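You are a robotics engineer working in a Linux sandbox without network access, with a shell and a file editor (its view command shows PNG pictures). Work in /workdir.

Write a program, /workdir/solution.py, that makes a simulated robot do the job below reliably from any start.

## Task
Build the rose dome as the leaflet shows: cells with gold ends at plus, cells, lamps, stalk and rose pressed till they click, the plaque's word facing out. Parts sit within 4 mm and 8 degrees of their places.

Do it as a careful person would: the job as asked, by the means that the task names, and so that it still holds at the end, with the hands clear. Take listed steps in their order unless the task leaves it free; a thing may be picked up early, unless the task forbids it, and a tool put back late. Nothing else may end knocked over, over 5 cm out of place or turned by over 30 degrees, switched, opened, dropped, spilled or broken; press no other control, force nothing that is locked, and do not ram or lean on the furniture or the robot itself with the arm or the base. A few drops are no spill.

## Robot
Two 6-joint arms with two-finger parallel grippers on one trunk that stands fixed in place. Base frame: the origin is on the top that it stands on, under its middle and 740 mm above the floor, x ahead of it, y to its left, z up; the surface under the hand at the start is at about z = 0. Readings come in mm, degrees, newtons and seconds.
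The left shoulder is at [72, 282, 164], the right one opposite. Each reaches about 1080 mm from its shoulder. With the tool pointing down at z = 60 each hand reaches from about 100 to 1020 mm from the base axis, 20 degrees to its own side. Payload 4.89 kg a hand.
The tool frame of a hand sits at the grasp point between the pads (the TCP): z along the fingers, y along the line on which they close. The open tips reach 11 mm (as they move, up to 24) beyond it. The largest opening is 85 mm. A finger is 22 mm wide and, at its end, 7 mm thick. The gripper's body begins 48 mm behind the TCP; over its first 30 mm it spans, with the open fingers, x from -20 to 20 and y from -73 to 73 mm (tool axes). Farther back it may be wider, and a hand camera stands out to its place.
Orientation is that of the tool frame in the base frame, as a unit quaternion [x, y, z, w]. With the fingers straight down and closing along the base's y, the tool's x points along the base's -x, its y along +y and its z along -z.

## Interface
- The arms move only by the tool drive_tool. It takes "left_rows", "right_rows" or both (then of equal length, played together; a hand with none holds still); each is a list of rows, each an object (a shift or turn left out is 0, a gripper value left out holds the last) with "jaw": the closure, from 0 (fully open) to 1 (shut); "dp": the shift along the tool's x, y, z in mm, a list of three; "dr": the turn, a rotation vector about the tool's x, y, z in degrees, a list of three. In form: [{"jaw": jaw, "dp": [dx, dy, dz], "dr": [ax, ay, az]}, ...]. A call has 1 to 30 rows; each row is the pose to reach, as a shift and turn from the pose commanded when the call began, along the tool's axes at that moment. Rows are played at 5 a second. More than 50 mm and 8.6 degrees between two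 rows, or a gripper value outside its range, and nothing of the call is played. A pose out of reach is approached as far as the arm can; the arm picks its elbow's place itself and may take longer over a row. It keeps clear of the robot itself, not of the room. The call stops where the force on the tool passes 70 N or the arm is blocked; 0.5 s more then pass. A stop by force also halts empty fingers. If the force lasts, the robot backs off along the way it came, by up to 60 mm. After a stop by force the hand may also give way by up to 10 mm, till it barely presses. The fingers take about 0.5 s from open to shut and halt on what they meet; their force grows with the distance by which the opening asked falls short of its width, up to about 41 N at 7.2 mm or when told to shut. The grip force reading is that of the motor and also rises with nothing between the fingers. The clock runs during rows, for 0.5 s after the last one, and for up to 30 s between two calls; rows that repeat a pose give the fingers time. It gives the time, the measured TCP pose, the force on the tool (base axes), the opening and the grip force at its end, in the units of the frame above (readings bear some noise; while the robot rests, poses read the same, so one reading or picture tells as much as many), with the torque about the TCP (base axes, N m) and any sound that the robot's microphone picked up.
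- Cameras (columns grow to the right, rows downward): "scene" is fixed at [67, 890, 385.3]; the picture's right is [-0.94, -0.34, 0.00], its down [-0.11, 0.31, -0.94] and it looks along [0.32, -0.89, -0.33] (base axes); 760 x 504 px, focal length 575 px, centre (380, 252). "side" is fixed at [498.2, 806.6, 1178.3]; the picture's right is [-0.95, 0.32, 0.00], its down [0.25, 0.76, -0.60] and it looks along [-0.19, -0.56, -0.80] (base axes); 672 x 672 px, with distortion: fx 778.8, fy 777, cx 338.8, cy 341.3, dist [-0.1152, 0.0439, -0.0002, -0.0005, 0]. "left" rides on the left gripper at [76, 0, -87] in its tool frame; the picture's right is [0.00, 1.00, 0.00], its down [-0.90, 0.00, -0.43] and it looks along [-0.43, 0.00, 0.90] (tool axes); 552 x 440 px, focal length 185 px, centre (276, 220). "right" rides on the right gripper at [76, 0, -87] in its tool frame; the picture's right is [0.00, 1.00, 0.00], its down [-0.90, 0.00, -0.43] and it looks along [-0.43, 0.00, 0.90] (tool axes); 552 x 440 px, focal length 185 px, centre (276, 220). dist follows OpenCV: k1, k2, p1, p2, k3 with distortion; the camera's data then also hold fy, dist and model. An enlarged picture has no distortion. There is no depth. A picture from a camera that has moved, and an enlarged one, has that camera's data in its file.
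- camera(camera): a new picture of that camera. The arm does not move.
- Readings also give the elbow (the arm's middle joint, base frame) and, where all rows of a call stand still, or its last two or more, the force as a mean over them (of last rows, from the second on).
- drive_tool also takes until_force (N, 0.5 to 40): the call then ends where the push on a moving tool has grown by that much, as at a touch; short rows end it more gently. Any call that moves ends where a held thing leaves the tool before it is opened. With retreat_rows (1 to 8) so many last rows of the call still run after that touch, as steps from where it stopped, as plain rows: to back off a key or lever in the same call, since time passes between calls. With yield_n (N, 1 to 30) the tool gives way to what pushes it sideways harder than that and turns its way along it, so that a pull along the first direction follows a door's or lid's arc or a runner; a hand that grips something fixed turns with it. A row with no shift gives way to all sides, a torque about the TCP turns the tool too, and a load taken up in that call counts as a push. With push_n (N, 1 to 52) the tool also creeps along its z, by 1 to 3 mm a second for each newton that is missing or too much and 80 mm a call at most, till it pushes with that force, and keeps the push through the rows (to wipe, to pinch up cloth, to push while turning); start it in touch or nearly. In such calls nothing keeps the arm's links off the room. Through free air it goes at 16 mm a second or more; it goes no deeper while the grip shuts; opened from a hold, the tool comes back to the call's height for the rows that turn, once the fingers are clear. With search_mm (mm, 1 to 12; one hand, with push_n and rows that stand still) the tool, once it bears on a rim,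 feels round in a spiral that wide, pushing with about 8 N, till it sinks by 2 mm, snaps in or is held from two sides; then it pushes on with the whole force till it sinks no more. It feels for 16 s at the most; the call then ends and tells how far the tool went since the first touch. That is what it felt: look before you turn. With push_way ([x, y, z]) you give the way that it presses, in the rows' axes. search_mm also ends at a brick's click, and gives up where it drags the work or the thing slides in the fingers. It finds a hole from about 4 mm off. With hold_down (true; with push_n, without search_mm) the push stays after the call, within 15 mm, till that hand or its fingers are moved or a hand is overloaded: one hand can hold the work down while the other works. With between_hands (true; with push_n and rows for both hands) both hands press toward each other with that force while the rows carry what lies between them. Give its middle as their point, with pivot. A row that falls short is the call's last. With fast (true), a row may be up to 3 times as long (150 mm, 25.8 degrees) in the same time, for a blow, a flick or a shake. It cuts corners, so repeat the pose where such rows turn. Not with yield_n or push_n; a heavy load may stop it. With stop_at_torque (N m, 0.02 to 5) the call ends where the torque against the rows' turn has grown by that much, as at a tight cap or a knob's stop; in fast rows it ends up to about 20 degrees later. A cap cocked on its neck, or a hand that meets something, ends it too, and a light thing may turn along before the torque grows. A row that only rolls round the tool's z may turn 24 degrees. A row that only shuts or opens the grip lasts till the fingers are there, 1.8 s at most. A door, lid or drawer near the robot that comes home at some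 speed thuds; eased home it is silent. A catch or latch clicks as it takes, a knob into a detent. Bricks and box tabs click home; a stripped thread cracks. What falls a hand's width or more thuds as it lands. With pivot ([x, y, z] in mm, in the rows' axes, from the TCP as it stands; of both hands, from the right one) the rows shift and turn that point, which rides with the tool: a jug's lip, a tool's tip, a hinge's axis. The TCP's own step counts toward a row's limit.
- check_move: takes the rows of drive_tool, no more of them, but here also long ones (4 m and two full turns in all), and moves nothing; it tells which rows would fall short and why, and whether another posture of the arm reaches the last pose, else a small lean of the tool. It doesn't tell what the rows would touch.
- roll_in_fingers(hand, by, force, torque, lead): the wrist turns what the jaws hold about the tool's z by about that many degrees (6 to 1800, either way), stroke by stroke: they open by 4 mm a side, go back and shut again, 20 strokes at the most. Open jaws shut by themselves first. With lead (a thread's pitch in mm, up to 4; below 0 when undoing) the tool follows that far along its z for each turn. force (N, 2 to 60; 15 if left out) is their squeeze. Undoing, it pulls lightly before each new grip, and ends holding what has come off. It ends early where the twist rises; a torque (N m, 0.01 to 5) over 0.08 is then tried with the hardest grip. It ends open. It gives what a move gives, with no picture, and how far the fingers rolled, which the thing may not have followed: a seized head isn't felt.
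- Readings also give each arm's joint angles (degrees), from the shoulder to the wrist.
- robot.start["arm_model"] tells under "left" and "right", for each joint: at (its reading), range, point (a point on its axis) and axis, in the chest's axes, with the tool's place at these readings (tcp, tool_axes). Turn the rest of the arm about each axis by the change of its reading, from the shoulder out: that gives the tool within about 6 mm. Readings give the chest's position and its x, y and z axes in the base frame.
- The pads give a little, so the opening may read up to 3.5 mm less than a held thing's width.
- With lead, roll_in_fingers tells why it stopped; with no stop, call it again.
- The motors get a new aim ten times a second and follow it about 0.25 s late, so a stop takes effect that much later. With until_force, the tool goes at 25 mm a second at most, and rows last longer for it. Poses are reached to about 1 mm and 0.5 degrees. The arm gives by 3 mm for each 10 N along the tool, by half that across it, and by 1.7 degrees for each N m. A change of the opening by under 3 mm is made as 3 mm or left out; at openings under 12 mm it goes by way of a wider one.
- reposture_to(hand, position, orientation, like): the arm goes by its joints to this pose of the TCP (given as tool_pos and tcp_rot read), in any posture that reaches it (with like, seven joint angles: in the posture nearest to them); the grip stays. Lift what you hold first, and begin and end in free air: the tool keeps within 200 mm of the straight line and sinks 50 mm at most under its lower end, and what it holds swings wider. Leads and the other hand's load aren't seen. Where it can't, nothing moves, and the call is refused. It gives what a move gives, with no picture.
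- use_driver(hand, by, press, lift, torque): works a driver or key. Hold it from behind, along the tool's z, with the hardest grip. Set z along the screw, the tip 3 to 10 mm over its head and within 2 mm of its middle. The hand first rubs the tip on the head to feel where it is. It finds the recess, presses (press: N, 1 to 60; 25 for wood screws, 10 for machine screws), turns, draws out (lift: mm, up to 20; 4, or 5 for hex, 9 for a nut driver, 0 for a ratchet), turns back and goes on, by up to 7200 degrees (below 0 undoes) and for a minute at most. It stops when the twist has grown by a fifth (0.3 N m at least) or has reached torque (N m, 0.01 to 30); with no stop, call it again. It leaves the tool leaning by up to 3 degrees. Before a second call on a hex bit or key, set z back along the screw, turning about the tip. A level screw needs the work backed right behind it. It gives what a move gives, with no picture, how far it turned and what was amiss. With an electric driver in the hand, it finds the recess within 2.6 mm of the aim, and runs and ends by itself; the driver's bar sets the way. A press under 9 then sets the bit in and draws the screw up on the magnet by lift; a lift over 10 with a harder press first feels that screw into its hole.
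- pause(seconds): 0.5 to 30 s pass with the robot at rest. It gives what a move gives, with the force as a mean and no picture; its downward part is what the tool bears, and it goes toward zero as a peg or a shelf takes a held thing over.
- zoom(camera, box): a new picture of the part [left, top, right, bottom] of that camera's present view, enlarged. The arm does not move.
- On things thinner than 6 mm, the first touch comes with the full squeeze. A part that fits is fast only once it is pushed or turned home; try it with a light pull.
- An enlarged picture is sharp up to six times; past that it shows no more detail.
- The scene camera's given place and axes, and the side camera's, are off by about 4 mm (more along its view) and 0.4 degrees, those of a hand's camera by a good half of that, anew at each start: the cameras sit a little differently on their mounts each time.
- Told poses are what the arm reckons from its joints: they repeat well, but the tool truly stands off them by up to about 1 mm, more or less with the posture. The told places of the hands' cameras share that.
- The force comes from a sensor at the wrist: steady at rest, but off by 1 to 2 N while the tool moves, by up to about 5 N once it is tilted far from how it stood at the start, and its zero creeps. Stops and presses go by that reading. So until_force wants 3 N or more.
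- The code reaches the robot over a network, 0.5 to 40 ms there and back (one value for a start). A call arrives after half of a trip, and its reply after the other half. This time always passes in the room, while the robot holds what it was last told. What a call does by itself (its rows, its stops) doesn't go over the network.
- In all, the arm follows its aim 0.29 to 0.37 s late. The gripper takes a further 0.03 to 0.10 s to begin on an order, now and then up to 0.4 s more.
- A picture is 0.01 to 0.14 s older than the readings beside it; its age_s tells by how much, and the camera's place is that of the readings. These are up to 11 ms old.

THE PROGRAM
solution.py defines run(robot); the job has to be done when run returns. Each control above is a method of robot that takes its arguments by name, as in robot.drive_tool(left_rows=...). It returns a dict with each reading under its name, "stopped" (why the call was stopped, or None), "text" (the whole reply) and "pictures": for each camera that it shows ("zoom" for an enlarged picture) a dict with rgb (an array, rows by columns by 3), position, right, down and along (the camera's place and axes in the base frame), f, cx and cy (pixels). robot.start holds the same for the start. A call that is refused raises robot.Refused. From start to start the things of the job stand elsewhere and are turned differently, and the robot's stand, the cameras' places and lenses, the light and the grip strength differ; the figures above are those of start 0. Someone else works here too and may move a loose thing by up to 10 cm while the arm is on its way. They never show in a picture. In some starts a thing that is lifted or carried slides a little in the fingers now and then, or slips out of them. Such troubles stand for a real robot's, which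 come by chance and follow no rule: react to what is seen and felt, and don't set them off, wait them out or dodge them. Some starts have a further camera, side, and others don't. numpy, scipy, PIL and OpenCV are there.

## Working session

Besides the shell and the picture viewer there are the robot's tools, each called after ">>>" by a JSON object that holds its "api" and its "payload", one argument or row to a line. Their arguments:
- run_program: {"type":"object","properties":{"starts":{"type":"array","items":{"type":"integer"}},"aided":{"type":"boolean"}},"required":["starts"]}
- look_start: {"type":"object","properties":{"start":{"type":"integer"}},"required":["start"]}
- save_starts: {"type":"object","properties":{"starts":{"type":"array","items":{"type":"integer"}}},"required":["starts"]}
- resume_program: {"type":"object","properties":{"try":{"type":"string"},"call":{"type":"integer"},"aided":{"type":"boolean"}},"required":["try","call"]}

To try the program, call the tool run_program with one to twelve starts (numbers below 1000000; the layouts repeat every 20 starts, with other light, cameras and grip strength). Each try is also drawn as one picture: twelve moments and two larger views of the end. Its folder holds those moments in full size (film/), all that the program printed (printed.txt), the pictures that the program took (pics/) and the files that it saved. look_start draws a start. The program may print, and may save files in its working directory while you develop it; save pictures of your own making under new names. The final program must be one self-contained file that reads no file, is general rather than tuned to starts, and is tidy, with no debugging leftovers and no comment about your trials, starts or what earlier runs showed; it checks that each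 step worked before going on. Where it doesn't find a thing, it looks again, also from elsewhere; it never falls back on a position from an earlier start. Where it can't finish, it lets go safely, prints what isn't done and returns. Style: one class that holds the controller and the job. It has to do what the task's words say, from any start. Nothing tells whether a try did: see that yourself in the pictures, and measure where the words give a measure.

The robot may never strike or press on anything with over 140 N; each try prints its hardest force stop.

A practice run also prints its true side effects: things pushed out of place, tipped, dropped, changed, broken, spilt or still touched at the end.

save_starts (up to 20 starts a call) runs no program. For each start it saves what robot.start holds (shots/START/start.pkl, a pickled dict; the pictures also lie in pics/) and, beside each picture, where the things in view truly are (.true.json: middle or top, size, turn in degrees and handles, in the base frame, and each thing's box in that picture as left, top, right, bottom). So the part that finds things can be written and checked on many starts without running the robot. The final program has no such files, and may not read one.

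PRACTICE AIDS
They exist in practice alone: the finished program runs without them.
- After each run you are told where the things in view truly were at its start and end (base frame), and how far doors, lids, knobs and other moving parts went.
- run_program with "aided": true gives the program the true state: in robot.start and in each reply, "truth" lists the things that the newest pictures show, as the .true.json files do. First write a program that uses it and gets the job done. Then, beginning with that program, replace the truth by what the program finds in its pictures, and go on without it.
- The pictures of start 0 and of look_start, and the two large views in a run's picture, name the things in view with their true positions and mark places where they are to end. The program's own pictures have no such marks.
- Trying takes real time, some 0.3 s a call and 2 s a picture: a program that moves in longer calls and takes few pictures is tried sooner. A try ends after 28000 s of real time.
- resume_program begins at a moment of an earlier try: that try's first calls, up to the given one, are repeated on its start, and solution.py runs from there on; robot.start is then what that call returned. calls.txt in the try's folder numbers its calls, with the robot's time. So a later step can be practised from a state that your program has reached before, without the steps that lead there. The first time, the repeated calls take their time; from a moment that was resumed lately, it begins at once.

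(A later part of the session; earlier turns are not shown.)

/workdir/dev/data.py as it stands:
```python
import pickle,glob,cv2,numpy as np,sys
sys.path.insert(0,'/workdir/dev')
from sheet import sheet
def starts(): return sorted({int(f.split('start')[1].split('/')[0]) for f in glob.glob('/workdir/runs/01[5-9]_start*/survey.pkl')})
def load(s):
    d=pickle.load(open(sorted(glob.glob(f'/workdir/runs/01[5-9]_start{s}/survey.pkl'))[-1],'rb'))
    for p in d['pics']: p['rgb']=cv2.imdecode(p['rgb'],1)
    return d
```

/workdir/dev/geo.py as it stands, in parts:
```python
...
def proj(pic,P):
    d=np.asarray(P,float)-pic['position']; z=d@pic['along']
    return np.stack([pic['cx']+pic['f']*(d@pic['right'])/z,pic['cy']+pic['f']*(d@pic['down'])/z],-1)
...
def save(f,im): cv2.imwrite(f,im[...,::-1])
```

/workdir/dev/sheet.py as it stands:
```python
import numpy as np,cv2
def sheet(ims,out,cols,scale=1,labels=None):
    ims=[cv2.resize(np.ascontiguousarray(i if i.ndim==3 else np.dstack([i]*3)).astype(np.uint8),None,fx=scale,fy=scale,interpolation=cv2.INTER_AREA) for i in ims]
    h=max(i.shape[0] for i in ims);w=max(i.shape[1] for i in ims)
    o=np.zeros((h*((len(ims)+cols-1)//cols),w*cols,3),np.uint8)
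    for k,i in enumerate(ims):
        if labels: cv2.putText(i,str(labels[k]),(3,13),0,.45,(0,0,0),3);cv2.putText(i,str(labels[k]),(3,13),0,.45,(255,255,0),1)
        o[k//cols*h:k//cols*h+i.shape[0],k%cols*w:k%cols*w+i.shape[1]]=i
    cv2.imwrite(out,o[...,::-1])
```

>>> {"api": "run_program", "payload": {
  "starts": [35,36,37,38,39,40,41,42,43],
  "aided": true
}}

```text
start 35: the program ran to its end; ended at 182 s after 173 calls; force stops 0; side effects: none; picture: runs/017_start35/film.png
truly, at the start (base frame, mm): dome base middle [385.0, 44.0, 15.0], turned -24.0 degrees; moss deck middle [489.0, 357.0, 16.0], turned 83.0 degrees; rose leaf collar middle [330.0, -286.0, 17.0], turned 19.0 degrees; brass plaque middle [255.0, -270.0, 22.0], turned -90.0 degrees; clear dome middle [477.0, -237.0, 88.0], turned 171.0 degrees; battery cell middle [217.0, 374.0, 15.0], turned -86.0 degrees; battery cell middle [223.0, 285.0, 15.0], turned -86.0 degrees; lamp plug middle [443.0, 256.0, 15.0], turned 98.0 degrees; lamp plug middle [356.0, 207.0, 8.0], turned -5.0 degrees; rose stalk middle [335.0, -155.0, 48.0], turned -90.0 degrees; velvet rose head middle [230.0, -206.0, 35.0], turned 95.0 degrees; rose dome leaflet middle [635.0, 55.0, 133.0], turned -90.0 degrees; rose dome parts board middle [329.0, 337.0, 10.0], turned -86.0 degrees; rose dome trimmings board middle [360.0, -230.0, 11.0], turned -90.0 degrees
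truly, at the end (base frame, mm): dome base middle [385.0, 44.0, 15.0], turned -24.0 degrees; moss deck middle [489.0, 357.0, 16.0], turned 83.0 degrees; rose leaf collar middle [330.0, -286.0, 17.0], turned 19.0 degrees; brass plaque middle [255.0, -270.0, 22.0], turned -90.0 degrees; clear dome middle [477.0, -237.0, 88.0], turned 171.0 degrees; battery cell middle [217.0, 374.0, 15.0], turned -86.0 degrees; battery cell middle [223.0, 285.0, 15.0], turned -86.0 degrees; lamp plug middle [443.0, 256.0, 15.0], turned 98.0 degrees; lamp plug middle [356.0, 207.0, 8.0], turned -5.0 degrees; rose stalk middle [335.0, -155.0, 48.0], turned -90.0 degrees; velvet rose head middle [230.0, -206.0, 35.0], turned 95.0 degrees; rose dome trimmings board middle [360.0, -230.0, 11.0], turned -90.0 degrees; rose dome leaflet middle [635.0, 55.0, 133.0], turned -90.0 degrees

start 36: the program ran to its end; ended at 177 s after 161 calls; force stops 0; side effects: none; picture: runs/017_start36/film.png
truly, at the start (base frame, mm): dome base middle [390.0, -59.0, 15.0], turned 71.0 degrees; moss deck middle [446.0, 266.0, 17.0], turned -154.0 degrees; rose leaf collar middle [439.0, -235.0, 17.0], turned -145.0 degrees; brass plaque middle [255.0, -379.0, 22.0], turned -91.0 degrees; clear dome middle [441.0, -378.0, 88.0], turned 164.0 degrees; battery cell middle [255.0, 279.0, 15.0], turned -91.0 degrees; battery cell middle [253.0, 189.0, 15.0], turned -91.0 degrees; lamp plug middle [329.0, 320.0, 15.0], turned 81.0 degrees; lamp plug middle [296.0, 334.0, 15.0], turned -8.0 degrees; rose stalk middle [337.0, -266.0, 48.0], turned -91.0 degrees; velvet rose head middle [248.0, -237.0, 35.0], turned -26.0 degrees; rose dome leaflet middle [636.0, -72.0, 133.0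], turned -90.0 degrees; rose dome parts board middle [363.0, 232.0, 10.0], turned -91.0 degrees; rose dome trimmings board middle [361.0, -341.0, 11.0], turned -91.0 degrees
truly, at the end (base frame, mm): dome base middle [390.0, -59.0, 15.0], turned 71.0 degrees; moss deck middle [446.0, 266.0, 17.0], turned -154.0 degrees; rose leaf collar middle [439.0, -235.0, 17.0], turned -145.0 degrees; brass plaque middle [255.0, -379.0, 22.0], turned -91.0 degrees; clear dome middle [441.0, -378.0, 88.0], turned 164.0 degrees; battery cell middle [255.0, 279.0, 15.0], turned -91.0 degrees; battery cell middle [253.0, 189.0, 15.0], turned -91.0 degrees; lamp plug middle [329.0, 320.0, 15.0], turned 81.0 degrees; lamp plug middle [296.0, 334.0, 15.0], turned -8.0 degrees; rose stalk middle [337.0, -266.0, 48.0], turned -91.0 degrees; velvet rose head middle [248.0, -237.0, 35.0], turned -26.0 degrees; rose dome trimmings board middle [361.0, -341.0, 11.0], turned -91.0 degrees; rose dome leaflet middle [636.0, -72.0, 133.0], turned -90.0 degrees
no view right plaque 50 [ 255. -379.   22.]

start 37: the program ran to its end; ended at 190 s after 171 calls; force stops 0; side effects: none; picture: runs/017_start37/film.png
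truly, at the start (base frame, mm): dome base middle [320.0, 58.0, 15.0], turned 37.0 degrees; moss deck middle [388.0, 254.0, 17.0], turned 95.0 degrees; rose leaf collar middle [317.0, -357.0, 15.0], turned 105.0 degrees; brass plaque middle [255.0, -270.0, 22.0], turned -90.0 degrees; clear dome middle [457.0, -247.0, 88.0], turned 85.0 degrees; battery cell middle [248.0, 412.0, 15.0], turned -97.0 degrees; battery cell middle [237.0, 323.0, 15.0], turned -97.0 degrees; lamp plug middle [390.0, 361.0, 15.0], turned -122.0 degrees; lamp plug middle [281.0, 405.0, 15.0], turned -129.0 degrees; rose stalk middle [335.0, -155.0, 48.0], turned -90.0 degrees; velvet rose head middle [166.0, -188.0, 27.0], turned 20.0 degrees; rose dome leaflet middle [637.0, 19.0, 133.0], turned -90.0 degrees; rose dome parts board middle [350.0, 354.0, 10.0], turned -97.0 degrees; rose dome trimmings board middle [360.0, -230.0, 11.0], turned -90.0 degrees
truly, at the end (base frame, mm): dome base middle [320.0, 58.0, 15.0], turned 37.0 degrees; moss deck middle [388.0, 254.0, 17.0], turned 95.0 degrees; rose leaf collar middle [317.0, -357.0, 15.0], turned 105.0 degrees; brass plaque middle [255.0, -270.0, 22.0], turned -90.0 degrees; clear dome middle [457.0, -247.0, 88.0], turned 85.0 degrees; battery cell middle [248.0, 412.0, 15.0], turned -97.0 degrees; battery cell middle [237.0, 323.0, 15.0], turned -97.0 degrees; lamp plug middle [390.0, 361.0, 15.0], turned -122.0 degrees; lamp plug middle [281.0, 405.0, 15.0], turned -129.0 degrees; rose stalk middle [335.0, -155.0, 48.0], turned -90.0 degrees; velvet rose head middle [166.0, -188.0, 27.0], turned 20.0 degrees; rose dome trimmings board middle [360.0, -230.0, 11.0], turned -90.0 degrees; rose dome leaflet middle [637.0, 19.0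, 133.0], turned -90.0 degrees

start 38: the program ran to its end; ended at 179 s after 162 calls; force stops 0; side effects: none; picture: runs/017_start38/film.png
truly, at the start (base frame, mm): dome base middle [324.0, 11.0, 15.0], turned -98.0 degrees; moss deck middle [334.0, 218.0, 17.0], turned 23.0 degrees; rose leaf collar middle [321.0, -344.0, 17.0], turned 30.0 degrees; brass plaque middle [244.0, -273.0, 22.0], turned -88.0 degrees; clear dome middle [425.0, -186.0, 88.0], turned 164.0 degrees; battery cell middle [239.0, 382.0, 15.0], turned -109.0 degrees; battery cell middle [210.0, 297.0, 15.0], turned -109.0 degrees; lamp plug middle [409.0, 399.0, 15.0], turned 32.0 degrees; lamp plug middle [336.0, 401.0, 15.0], turned 22.0 degrees; rose stalk middle [320.0, -155.0, 48.0], turned -88.0 degrees; velvet rose head middle [175.0, -179.0, 27.0], turned 42.0 degrees; rose dome leaflet middle [639.0, 35.0, 133.0], turned -90.0 degrees; rose dome parts board middle [328.0, 305.0, 10.0], turned -109.0 degrees; rose dome trimmings board middle [348.0, -229.0, 11.0], turned -88.0 degrees
truly, at the end (base frame, mm): dome base middle [324.0, 11.0, 15.0], turned -98.0 degrees; moss deck middle [334.0, 218.0, 17.0], turned 23.0 degrees; rose leaf collar middle [321.0, -344.0, 17.0], turned 30.0 degrees; brass plaque middle [244.0, -273.0, 22.0], turned -88.0 degrees; clear dome middle [425.0, -186.0, 88.0], turned 164.0 degrees; battery cell middle [239.0, 382.0, 15.0], turned -109.0 degrees; battery cell middle [210.0, 297.0, 15.0], turned -109.0 degrees; lamp plug middle [409.0, 399.0, 15.0], turned 32.0 degrees; lamp plug middle [336.0, 401.0, 15.0], turned 22.0 degrees; rose stalk middle [320.0, -155.0, 48.0], turned -88.0 degrees; velvet rose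 head middle [175.0, -179.0, 27.0], turned 42.0 degrees; rose dome trimmings board middle [348.0, -229.0, 11.0], turned -88.0 degrees; rose dome leaflet middle [639.0, 35.0, 133.0], turned -90.0 degrees
no view right stalk 50 [ 320. -155.   48.]
no view right plaque 50 [ 244. -273.   22.]

start 39: the program ran to its end; ended at 187 s after 192 calls; force stops 0; side effects: none; picture: runs/017_start39/film.png
truly, at the start (base frame, mm): dome base middle [208.0, 3.0, 15.0], turned -126.0 degrees; moss deck middle [413.0, 333.0, 17.0], turned 92.0 degrees; rose leaf collar middle [271.0, -340.0, 17.0], turned 63.0 degrees; brass plaque middle [211.0, -366.0, 22.0], turned -87.0 degrees; clear dome middle [399.0, -399.0, 88.0], turned -88.0 degrees; battery cell middle [187.0, 299.0, 15.0], turned -87.0 degrees; battery cell middle [192.0, 209.0, 15.0], turned -87.0 degrees; lamp plug middle [353.0, 178.0, 15.0], turned -40.0 degrees; lamp plug middle [234.0, 250.0, 15.0], turned -12.0 degrees; rose stalk middle [286.0, -247.0, 48.0], turned -87.0 degrees; velvet rose head middle [176.0, -221.0, 35.0], turned 67.0 degrees; rose dome leaflet middle [585.0, -45.0, 133.0], turned -90.0 degrees; rose dome trimmings board middle [314.0, -321.0, 11.0], turned -87.0 degrees
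truly, at the end (base frame, mm): dome base middle [208.0, 3.0, 15.0], turned -126.0 degrees; moss deck middle [413.0, 333.0, 17.0], turned 92.0 degrees; rose leaf collar middle [271.0, -340.0, 17.0], turned 63.0 degrees; brass plaque middle [211.0, -366.0, 22.0], turned -87.0 degrees; clear dome middle [399.0, -399.0, 88.0], turned -88.0 degrees; battery cell middle [187.0, 299.0, 15.0], turned -87.0 degrees; battery cell middle [192.0, 209.0, 15.0], turned -87.0 degrees; lamp plug middle [353.0, 178.0, 15.0], turned -40.0 degrees; lamp plug middle [234.0, 250.0, 15.0], turned -12.0 degrees; rose stalk middle [286.0, -247.0, 48.0], turned -87.0 degrees; velvet rose head middle [176.0, -221.0, 35.0], turned 67.0 degrees; rose dome trimmings board middle [314.0, -321.0, 11.0], turned -87.0 degrees; rose dome leaflet middle [585.0, -45.0, 133.0], turned -90.0 degrees
no view right collar 50 [ 271. -340.   17.]
no view right rose head 50 [ 176. -221.   35.]
no view right plaque 50 [ 211. -366.   22.]

start 40: the program ran to its end; ended at 183 s after 172 calls; force stops 0; side effects: none; picture: runs/017_start40/film.png
truly, at the start (base frame, mm): dome base middle [279.0, 19.0, 15.0], turned -63.0 degrees; moss deck middle [434.0, 261.0, 16.0], turned -2.0 degrees; rose leaf collar middle [355.0, -336.0, 17.0], turned -135.0 degrees; brass plaque middle [255.0, -270.0, 22.0], turned -90.0 degrees; clear dome middle [494.0, -249.0, 88.0], turned -31.0 degrees; battery cell middle [212.0, 399.0, 15.0], turned -81.0 degrees; battery cell middle [226.0, 310.0, 15.0], turned -81.0 degrees; lamp plug middle [342.0, 391.0, 15.0], turned 46.0 degrees; lamp plug middle [354.0, 335.0, 15.0], turned 91.0 degrees; rose stalk middle [335.0, -155.0, 48.0],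 turned -90.0 degrees; velvet rose head middle [224.0, -167.0, 35.0], turned 142.0 degrees; rose dome leaflet middle [629.0, 70.0, 133.0], turned -90.0 degrees; rose dome trimmings board middle [360.0, -230.0, 11.0], turned -90.0 degrees; rose dome parts board middle [327.0, 371.0, 10.0], turned -81.0 degrees
truly, at the end (base frame, mm): dome base middle [279.0, 19.0, 15.0], turned -63.0 degrees; moss deck middle [434.0, 261.0, 16.0], turned -2.0 degrees; rose leaf collar middle [355.0, -336.0, 17.0], turned -135.0 degrees; brass plaque middle [255.0, -270.0, 22.0], turned -90.0 degrees; clear dome middle [494.0, -249.0, 88.0], turned -31.0 degrees; battery cell middle [212.0, 399.0, 15.0], turned -81.0 degrees; battery cell middle [226.0, 310.0, 15.0], turned -81.0 degrees; lamp plug middle [342.0, 391.0, 15.0], turned 46.0 degrees; lamp plug middle [354.0, 335.0, 15.0], turned 91.0 degrees; rose stalk middle [335.0, -155.0, 48.0], turned -90.0 degrees; velvet rose head middle [224.0, -167.0, 35.0], turned 142.0 degrees; rose dome trimmings board middle [360.0, -230.0, 11.0], turned -90.0 degrees

start 41: the program ran to its end; ended at 182 s after 179 calls; force stops 0; side effects: none; picture: runs/017_start41/film.png
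truly, at the start (base frame, mm): dome base middle [354.0, 51.0, 15.0], turned 114.0 degrees; moss deck middle [514.0, 370.0, 17.0], turned -87.0 degrees; rose leaf collar middle [343.0, -262.0, 17.0], turned -92.0 degrees; brass plaque middle [263.0, -265.0, 22.0], turned -92.0 degrees; clear dome middle [471.0, -268.0, 88.0], turned -132.0 degrees; battery cell middle [256.0, 410.0, 15.0], turned -96.0 degrees; battery cell middle [246.0, 320.0, 15.0], turned -96.0 degrees; lamp plug middle [356.0, 414.0, 15.0], turned -137.0 degrees; lamp plug middle [337.0, 263.0, 15.0], turned 119.0 degrees; rose stalk middle [347.0, -152.0, 48.0], turned -92.0 degrees; velvet rose head middle [126.0, -207.0, 27.0], turned -137.0 degrees; rose dome leaflet middle [640.0, 66.0, 133.0], turned -89.0 degrees; rose dome parts board middle [359.0, 354.0, 10.0], turned -96.0 degrees; rose dome trimmings board middle [369.0, -228.0, 11.0], turned -92.0 degrees
truly, at the end (base frame, mm): dome base middle [354.0, 51.0, 15.0], turned 114.0 degrees; moss deck middle [514.0, 370.0, 17.0], turned -87.0 degrees; rose leaf collar middle [343.0, -262.0, 17.0], turned -92.0 degrees; brass plaque middle [263.0, -265.0, 22.0], turned -92.0 degrees; clear dome middle [471.0, -268.0, 88.0], turned -132.0 degrees; battery cell middle [256.0, 410.0, 15.0], turned -96.0 degrees; battery cell middle [246.0, 320.0, 15.0], turned -96.0 degrees; lamp plug middle [356.0, 414.0, 15.0], turned -137.0 degrees; lamp plug middle [337.0, 263.0, 15.0], turned 119.0 degrees; rose stalk middle [347.0, -152.0, 48.0], turned -92.0 degrees; velvet rose head middle [126.0, -207.0, 27.0], turned -137.0 degrees; rose dome trimmings board middle [369.0, -228.0, 11.0], turned -92.0 degrees
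no view right rose head 50 [ 126. -207.   27.]

start 42: the program ran to its end; ended at 180 s after 164 calls; force stops 0; side effects: none; picture: runs/017_start42/film.png
truly, at the start (base frame, mm): dome base middle [279.0, 108.0, 15.0], turned -100.0 degrees; moss deck middle [503.0, 457.0, 17.0], turned 136.0 degrees; rose leaf collar middle [317.0, -308.0, 9.0], turned -179.0 degrees; brass plaque middle [255.0, -220.0, 22.0], turned -90.0 degrees; clear dome middle [432.0, -133.0, 88.0], turned 170.0 degrees; battery cell middle [263.0, 428.0, 15.0], turned -90.0 degrees; battery cell middle [263.0, 338.0, 15.0], turned -90.0 degrees; lamp plug middle [402.0, 527.0, 7.0], turned 110.0 degrees; lamp plug middle [455.0, 241.0, 7.0], turned -178.0 degrees; rose stalk middle [335.0, -105.0, 48.0], turned -90.0 degrees; velvet rose head middle [118.0, -61.0, 27.0], turned 104.0 degrees; rose dome leaflet middle [636.0, 57.0, 133.0], turned -90.0 degrees; rose dome parts board middle [372.0, 383.0, 10.0], turned -90.0 degrees; rose dome trimmings board middle [360.0, -180.0, 11.0], turned -90.0 degrees
truly, at the end (base frame, mm): dome base middle [279.0, 108.0, 15.0], turned -100.0 degrees; moss deck middle [503.0, 457.0, 17.0], turned 136.0 degrees; rose leaf collar middle [317.0, -308.0, 9.0], turned -179.0 degrees; brass plaque middle [255.0, -220.0, 22.0], turned -90.0 degrees; clear dome middle [432.0, -133.0, 88.0], turned 170.0 degrees; battery cell middle [263.0, 428.0, 15.0], turned -90.0 degrees; battery cell middle [263.0, 338.0, 15.0], turned -90.0 degrees; lamp plug middle [402.0, 527.0, 7.0], turned 110.0 degrees; lamp plug middle [455.0, 241.0, 7.0], turned -178.0 degrees; rose stalk middle [335.0, -105.0, 48.0], turned -90.0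 degrees; velvet rose head middle [118.0, -61.0, 27.0], turned 104.0 degrees; rose dome trimmings board middle [360.0, -180.0, 11.0], turned -90.0 degrees; rose dome leaflet middle [636.0, 57.0, 133.0], turned -90.0 degrees
no view right stalk 50 [ 335. -105.   48.]

start 43: the program ran to its end; ended at 194 s after 167 calls; force stops 0; side effects: none; picture: runs/017_start43/film.png
truly, at the start (base frame, mm): dome base middle [265.0, 89.0, 15.0], turned 36.0 degrees; moss deck middle [431.0, 309.0, 17.0], turned -177.0 degrees; rose leaf collar middle [291.0, -288.0, 17.0], turned -99.0 degrees; brass plaque middle [255.0, -270.0, 22.0], turned -90.0 degrees; clear dome middle [434.0, -309.0, 88.0], turned 9.0 degrees; battery cell middle [246.0, 443.0, 15.0], turned -100.0 degrees; battery cell middle [231.0, 354.0, 15.0], turned -100.0 degrees; lamp plug middle [294.0, 465.0, 15.0], turned 38.0 degrees; lamp plug middle [359.0, 393.0, 15.0], turned 66.0 degrees; rose stalk middle [335.0, -155.0, 48.0], turned -90.0 degrees; velvet rose head middle [182.0, -210.0, 27.0], turned -63.0 degrees; rose dome leaflet middle [632.0, -10.0, 133.0], turned -88.0 degrees; rose dome parts board middle [346.0, 380.0, 10.0], turned -100.0 degrees; rose dome trimmings board middle [360.0, -230.0, 11.0], turned -90.0 degrees
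truly, at the end (base frame, mm): dome base middle [265.0, 89.0, 15.0], turned 36.0 degrees; moss deck middle [431.0, 309.0, 17.0], turned -177.0 degrees; rose leaf collar middle [291.0, -288.0, 17.0], turned -99.0 degrees; brass plaque middle [255.0, -270.0, 22.0], turned -90.0 degrees; clear dome middle [434.0, -309.0, 88.0], turned 9.0 degrees; battery cell middle [246.0, 443.0, 15.0], turned -100.0 degrees; battery cell middle [231.0, 354.0, 15.0], turned -100.0 degrees; lamp plug middle [294.0, 465.0, 15.0], turned 38.0 degrees; lamp plug middle [359.0, 393.0, 15.0], turned 66.0 degrees; rose stalk middle [335.0, -155.0, 48.0], turned -90.0 degrees; velvet rose head middle [182.0, -210.0, 27.0], turned -63.0 degrees; rose dome trimmings board middle [360.0, -230.0, 11.0], turned -90.0 degrees; rose dome leaflet middle [632.0, -10.0, 133.0], turned -88.0 degrees
no view right collar 50 [ 291. -288.   17.]
```

```bash
cd /workdir; python3 - <<'E'
import sys;sys.path.insert(0,'dev')
from data import *
import geo
ims=[];lab=[]
for s in starts():
    d=load(s)
    xs=np.arange(620,60,-2.0); ys=np.arange(600,-560,-2.0)
    P=np.stack([*np.meshgrid(xs,ys,indexing='ij'),np.full((len(xs),len(ys)),10.)],-1)
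    im=np.zeros(P.shape,np.uint8)
    for p in d['pics']:
        if p['tag']!='tile': continue
        uv=geo.proj(p,P).astype(np.float32)-.5
        ok=(uv[...,0]>0)&(uv[...,0]<551)&(uv[...,1]>0)&(uv[...,1]<439)&((P[...,1]>-60) if p['hand']=='left' else (P[...,1]<=-60))
        im[ok]=cv2.remap(p['rgb'],uv[...,0],uv[...,1],cv2.INTER_LINEAR)[ok]
    ims.append(im);lab.append(s)
sheet(ims,'/tmp/m.png',4,.85,lab)
E
```

```text
(no output)
```

View /tmp/m.png

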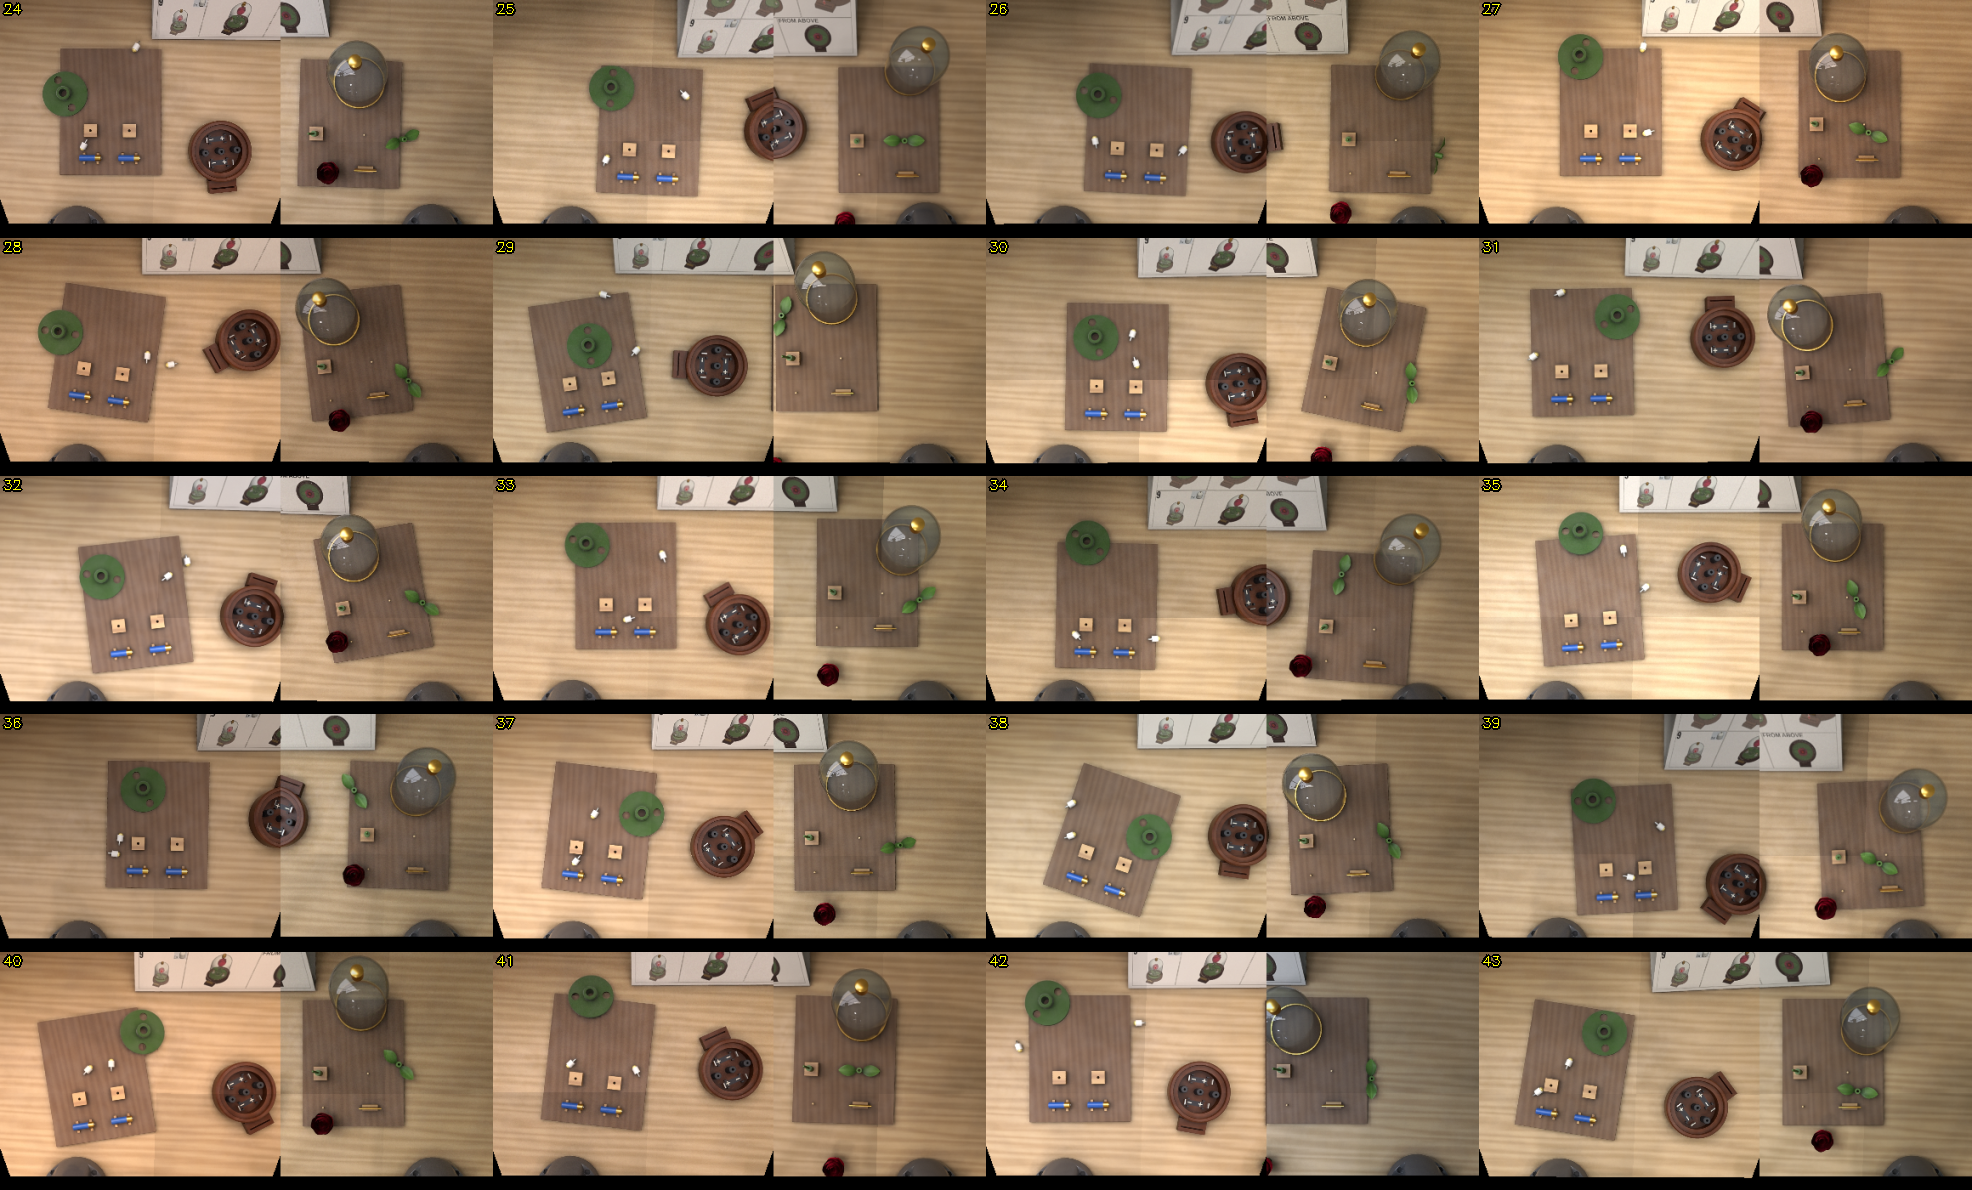

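```bash
cd /workdir; cat > /tmp/col.py <<'E'
import sys;sys.path.insert(0,'dev')
from data import *
import geo
from scipy.spatial.transform import Rotation as Rot
S={}
def samp(p,P):
    uv=np.round(geo.proj(p,np.array(P,float))-.5).astype(int); ok=(uv[:,0]>=0)&(uv[:,0]<552)&(uv[:,1]>=0)&(uv[:,1]<440)
    return cv2.GaussianBlur(p['rgb'],(0,0),1)[uv[ok,1],uv[ok,0]].astype(float)
rng=np.random.default_rng(0)
for s in starts():
    d=load(s); wb={}
    for h in ('left','right'):
        px=np.vstack([p['rgb'][::6,::6].reshape(-1,3) for p in d['pics'] if p['tag']=='tile' and p['hand']==h]).astype(float)
        px=px[(px.max(1)<245)&(px.sum(1)>np.percentile(px.sum(1),35))]
        m=np.median(np.log(px/px[:,1:2]),0); wb[h]=np.exp(m)/np.array([1.25,1,.68])
        S.setdefault('raw',[]).append(np.exp(m)[None]*100)
    for p in d['pics']:
        t=p.get('thing')
        if not t: continue
        R=Rot.from_euler('z',t['yaw'],degrees=True).as_matrix(); c=np.array(t['centre']); n=p['tag']
        def add(k,lo,hi,N=30): S.setdefault(k,[]).append(samp(p,c+rng.uniform(lo,hi,(N,3))@R.T)/wb[p['hand']])
        if n=='cell': add('blue',[-19,-3,-2],[7,3,2]); add('gold',[16,-3,-2],[19,3,2]); add('board',[-8,25,-7],[8,35,-7],10)
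        if n=='lamp': add('white',[-3,-5,-2],[3,-1,2])
        if n=='deck': add('green',[-15,25,-5],[15,40,-5])
        if n=='stalk': add('green',[-2,-2,-18],[2,2,-8]); add('block',[10,10,-28],[13,13,-28],10) if p['el']==90 else 0
        if n=='rose head': add('red',[-12,-12,-2],[12,12,12])
        if n=='plaque' and p['el']<80: add('brass',[-18,0,4],[18,0,11])
        if n=='clear': add('knob',[-4,-4,68],[4,4,72])
        if n=='base': add('base',[-15,72,12],[15,78,12]); add('table',[-40,110,-15],[40,120,-15])
from PIL import Image,ImageDraw
im=Image.new('RGB',(1400,1000),'white');dr=ImageDraw.Draw(im)
cols=dict(blue='blue',gold='orange',board='gray',white='cyan',green='green',block='pink',red='red',brass='olive',knob='yellow',base='brown',table='black')
f=lambda u,v:(500+u*500,600-v*400)
for g in np.arange(-1,2,.2): dr.line([f(g,-2),f(g,2)],'#eee');dr.line([f(-2,g),f(2,g)],'#eee');dr.text(f(g,-.9),'%.1f'%g,'black');dr.text(f(-.95,g),'%.1f'%g,'black')
for k,v in S.items():
    v=np.vstack(v); e=0 if k=='raw' else 10
    u=np.log((v[:,0]+e)/(v[:,1]+e));w=np.log((v[:,1]+e)/(v[:,2]+e))
    print(k,np.round(np.percentile(u,[1,10,50,90,99]),2),np.round(np.percentile(w,[1,10,50,90,99]),2),np.round(np.percentile(v.max(1),[1,50,99])))
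    if k in cols:
        for a,b in zip(u,w): x,y=f(a,b);dr.ellipse([x-1,y-1,x+1,y+1],cols[k])
im.save('/tmp/m.png')
E
python3 /tmp/col.py
```

```text
raw [0.12 0.15 0.17 0.21 0.25] [0.19 0.23 0.25 0.3  0.32] [113. 119. 129.]
base [0.25 0.31 0.41 0.6  0.65] [0.15 0.2  0.28 0.49 0.56] [ 39.  88. 153.]
table [0.18 0.19 0.21 0.22 0.24] [0.29 0.32 0.35 0.39 0.41] [134. 201. 257.]
blue [-0.56 -0.49 -0.32 -0.13  0.28] [-0.49 -0.46 -0.39 -0.23  0.83] [ 59. 146. 223.]
gold [-0.03  0.07  0.29  0.39  0.51] [0.09 0.35 0.89 1.   1.2 ] [ 71. 177. 278.]
board [0.07 0.24 0.26 0.27 0.28] [0.15 0.27 0.29 0.31 0.32] [ 78. 122. 250.]
white [-0.03  0.05  0.08  0.1   0.18] [0.09 0.14 0.16 0.18 0.48] [ 97. 231. 275.]
green [-0.29 -0.23 -0.17 -0.12 -0.07] [0.38 0.45 0.56 0.84 0.89] [ 41.  84. 125.]
block [0.23 0.27 0.29 0.31 0.31] [0.26 0.38 0.4  0.42 0.43] [ 54. 146. 181.]
red [0.09 0.34 1.59 2.29 2.56] [-1.12 -0.81 -0.21  0.01  0.1 ] [  1.  46. 177.]
brass [0.16 0.26 0.32 0.5  0.52] [0.28 0.52 0.85 1.09 1.16] [ 33. 114. 223.]
knob [0.01 0.06 0.28 0.45 0.49] [0.15 0.32 0.9  1.19 1.34] [ 87. 198. 271.]
```

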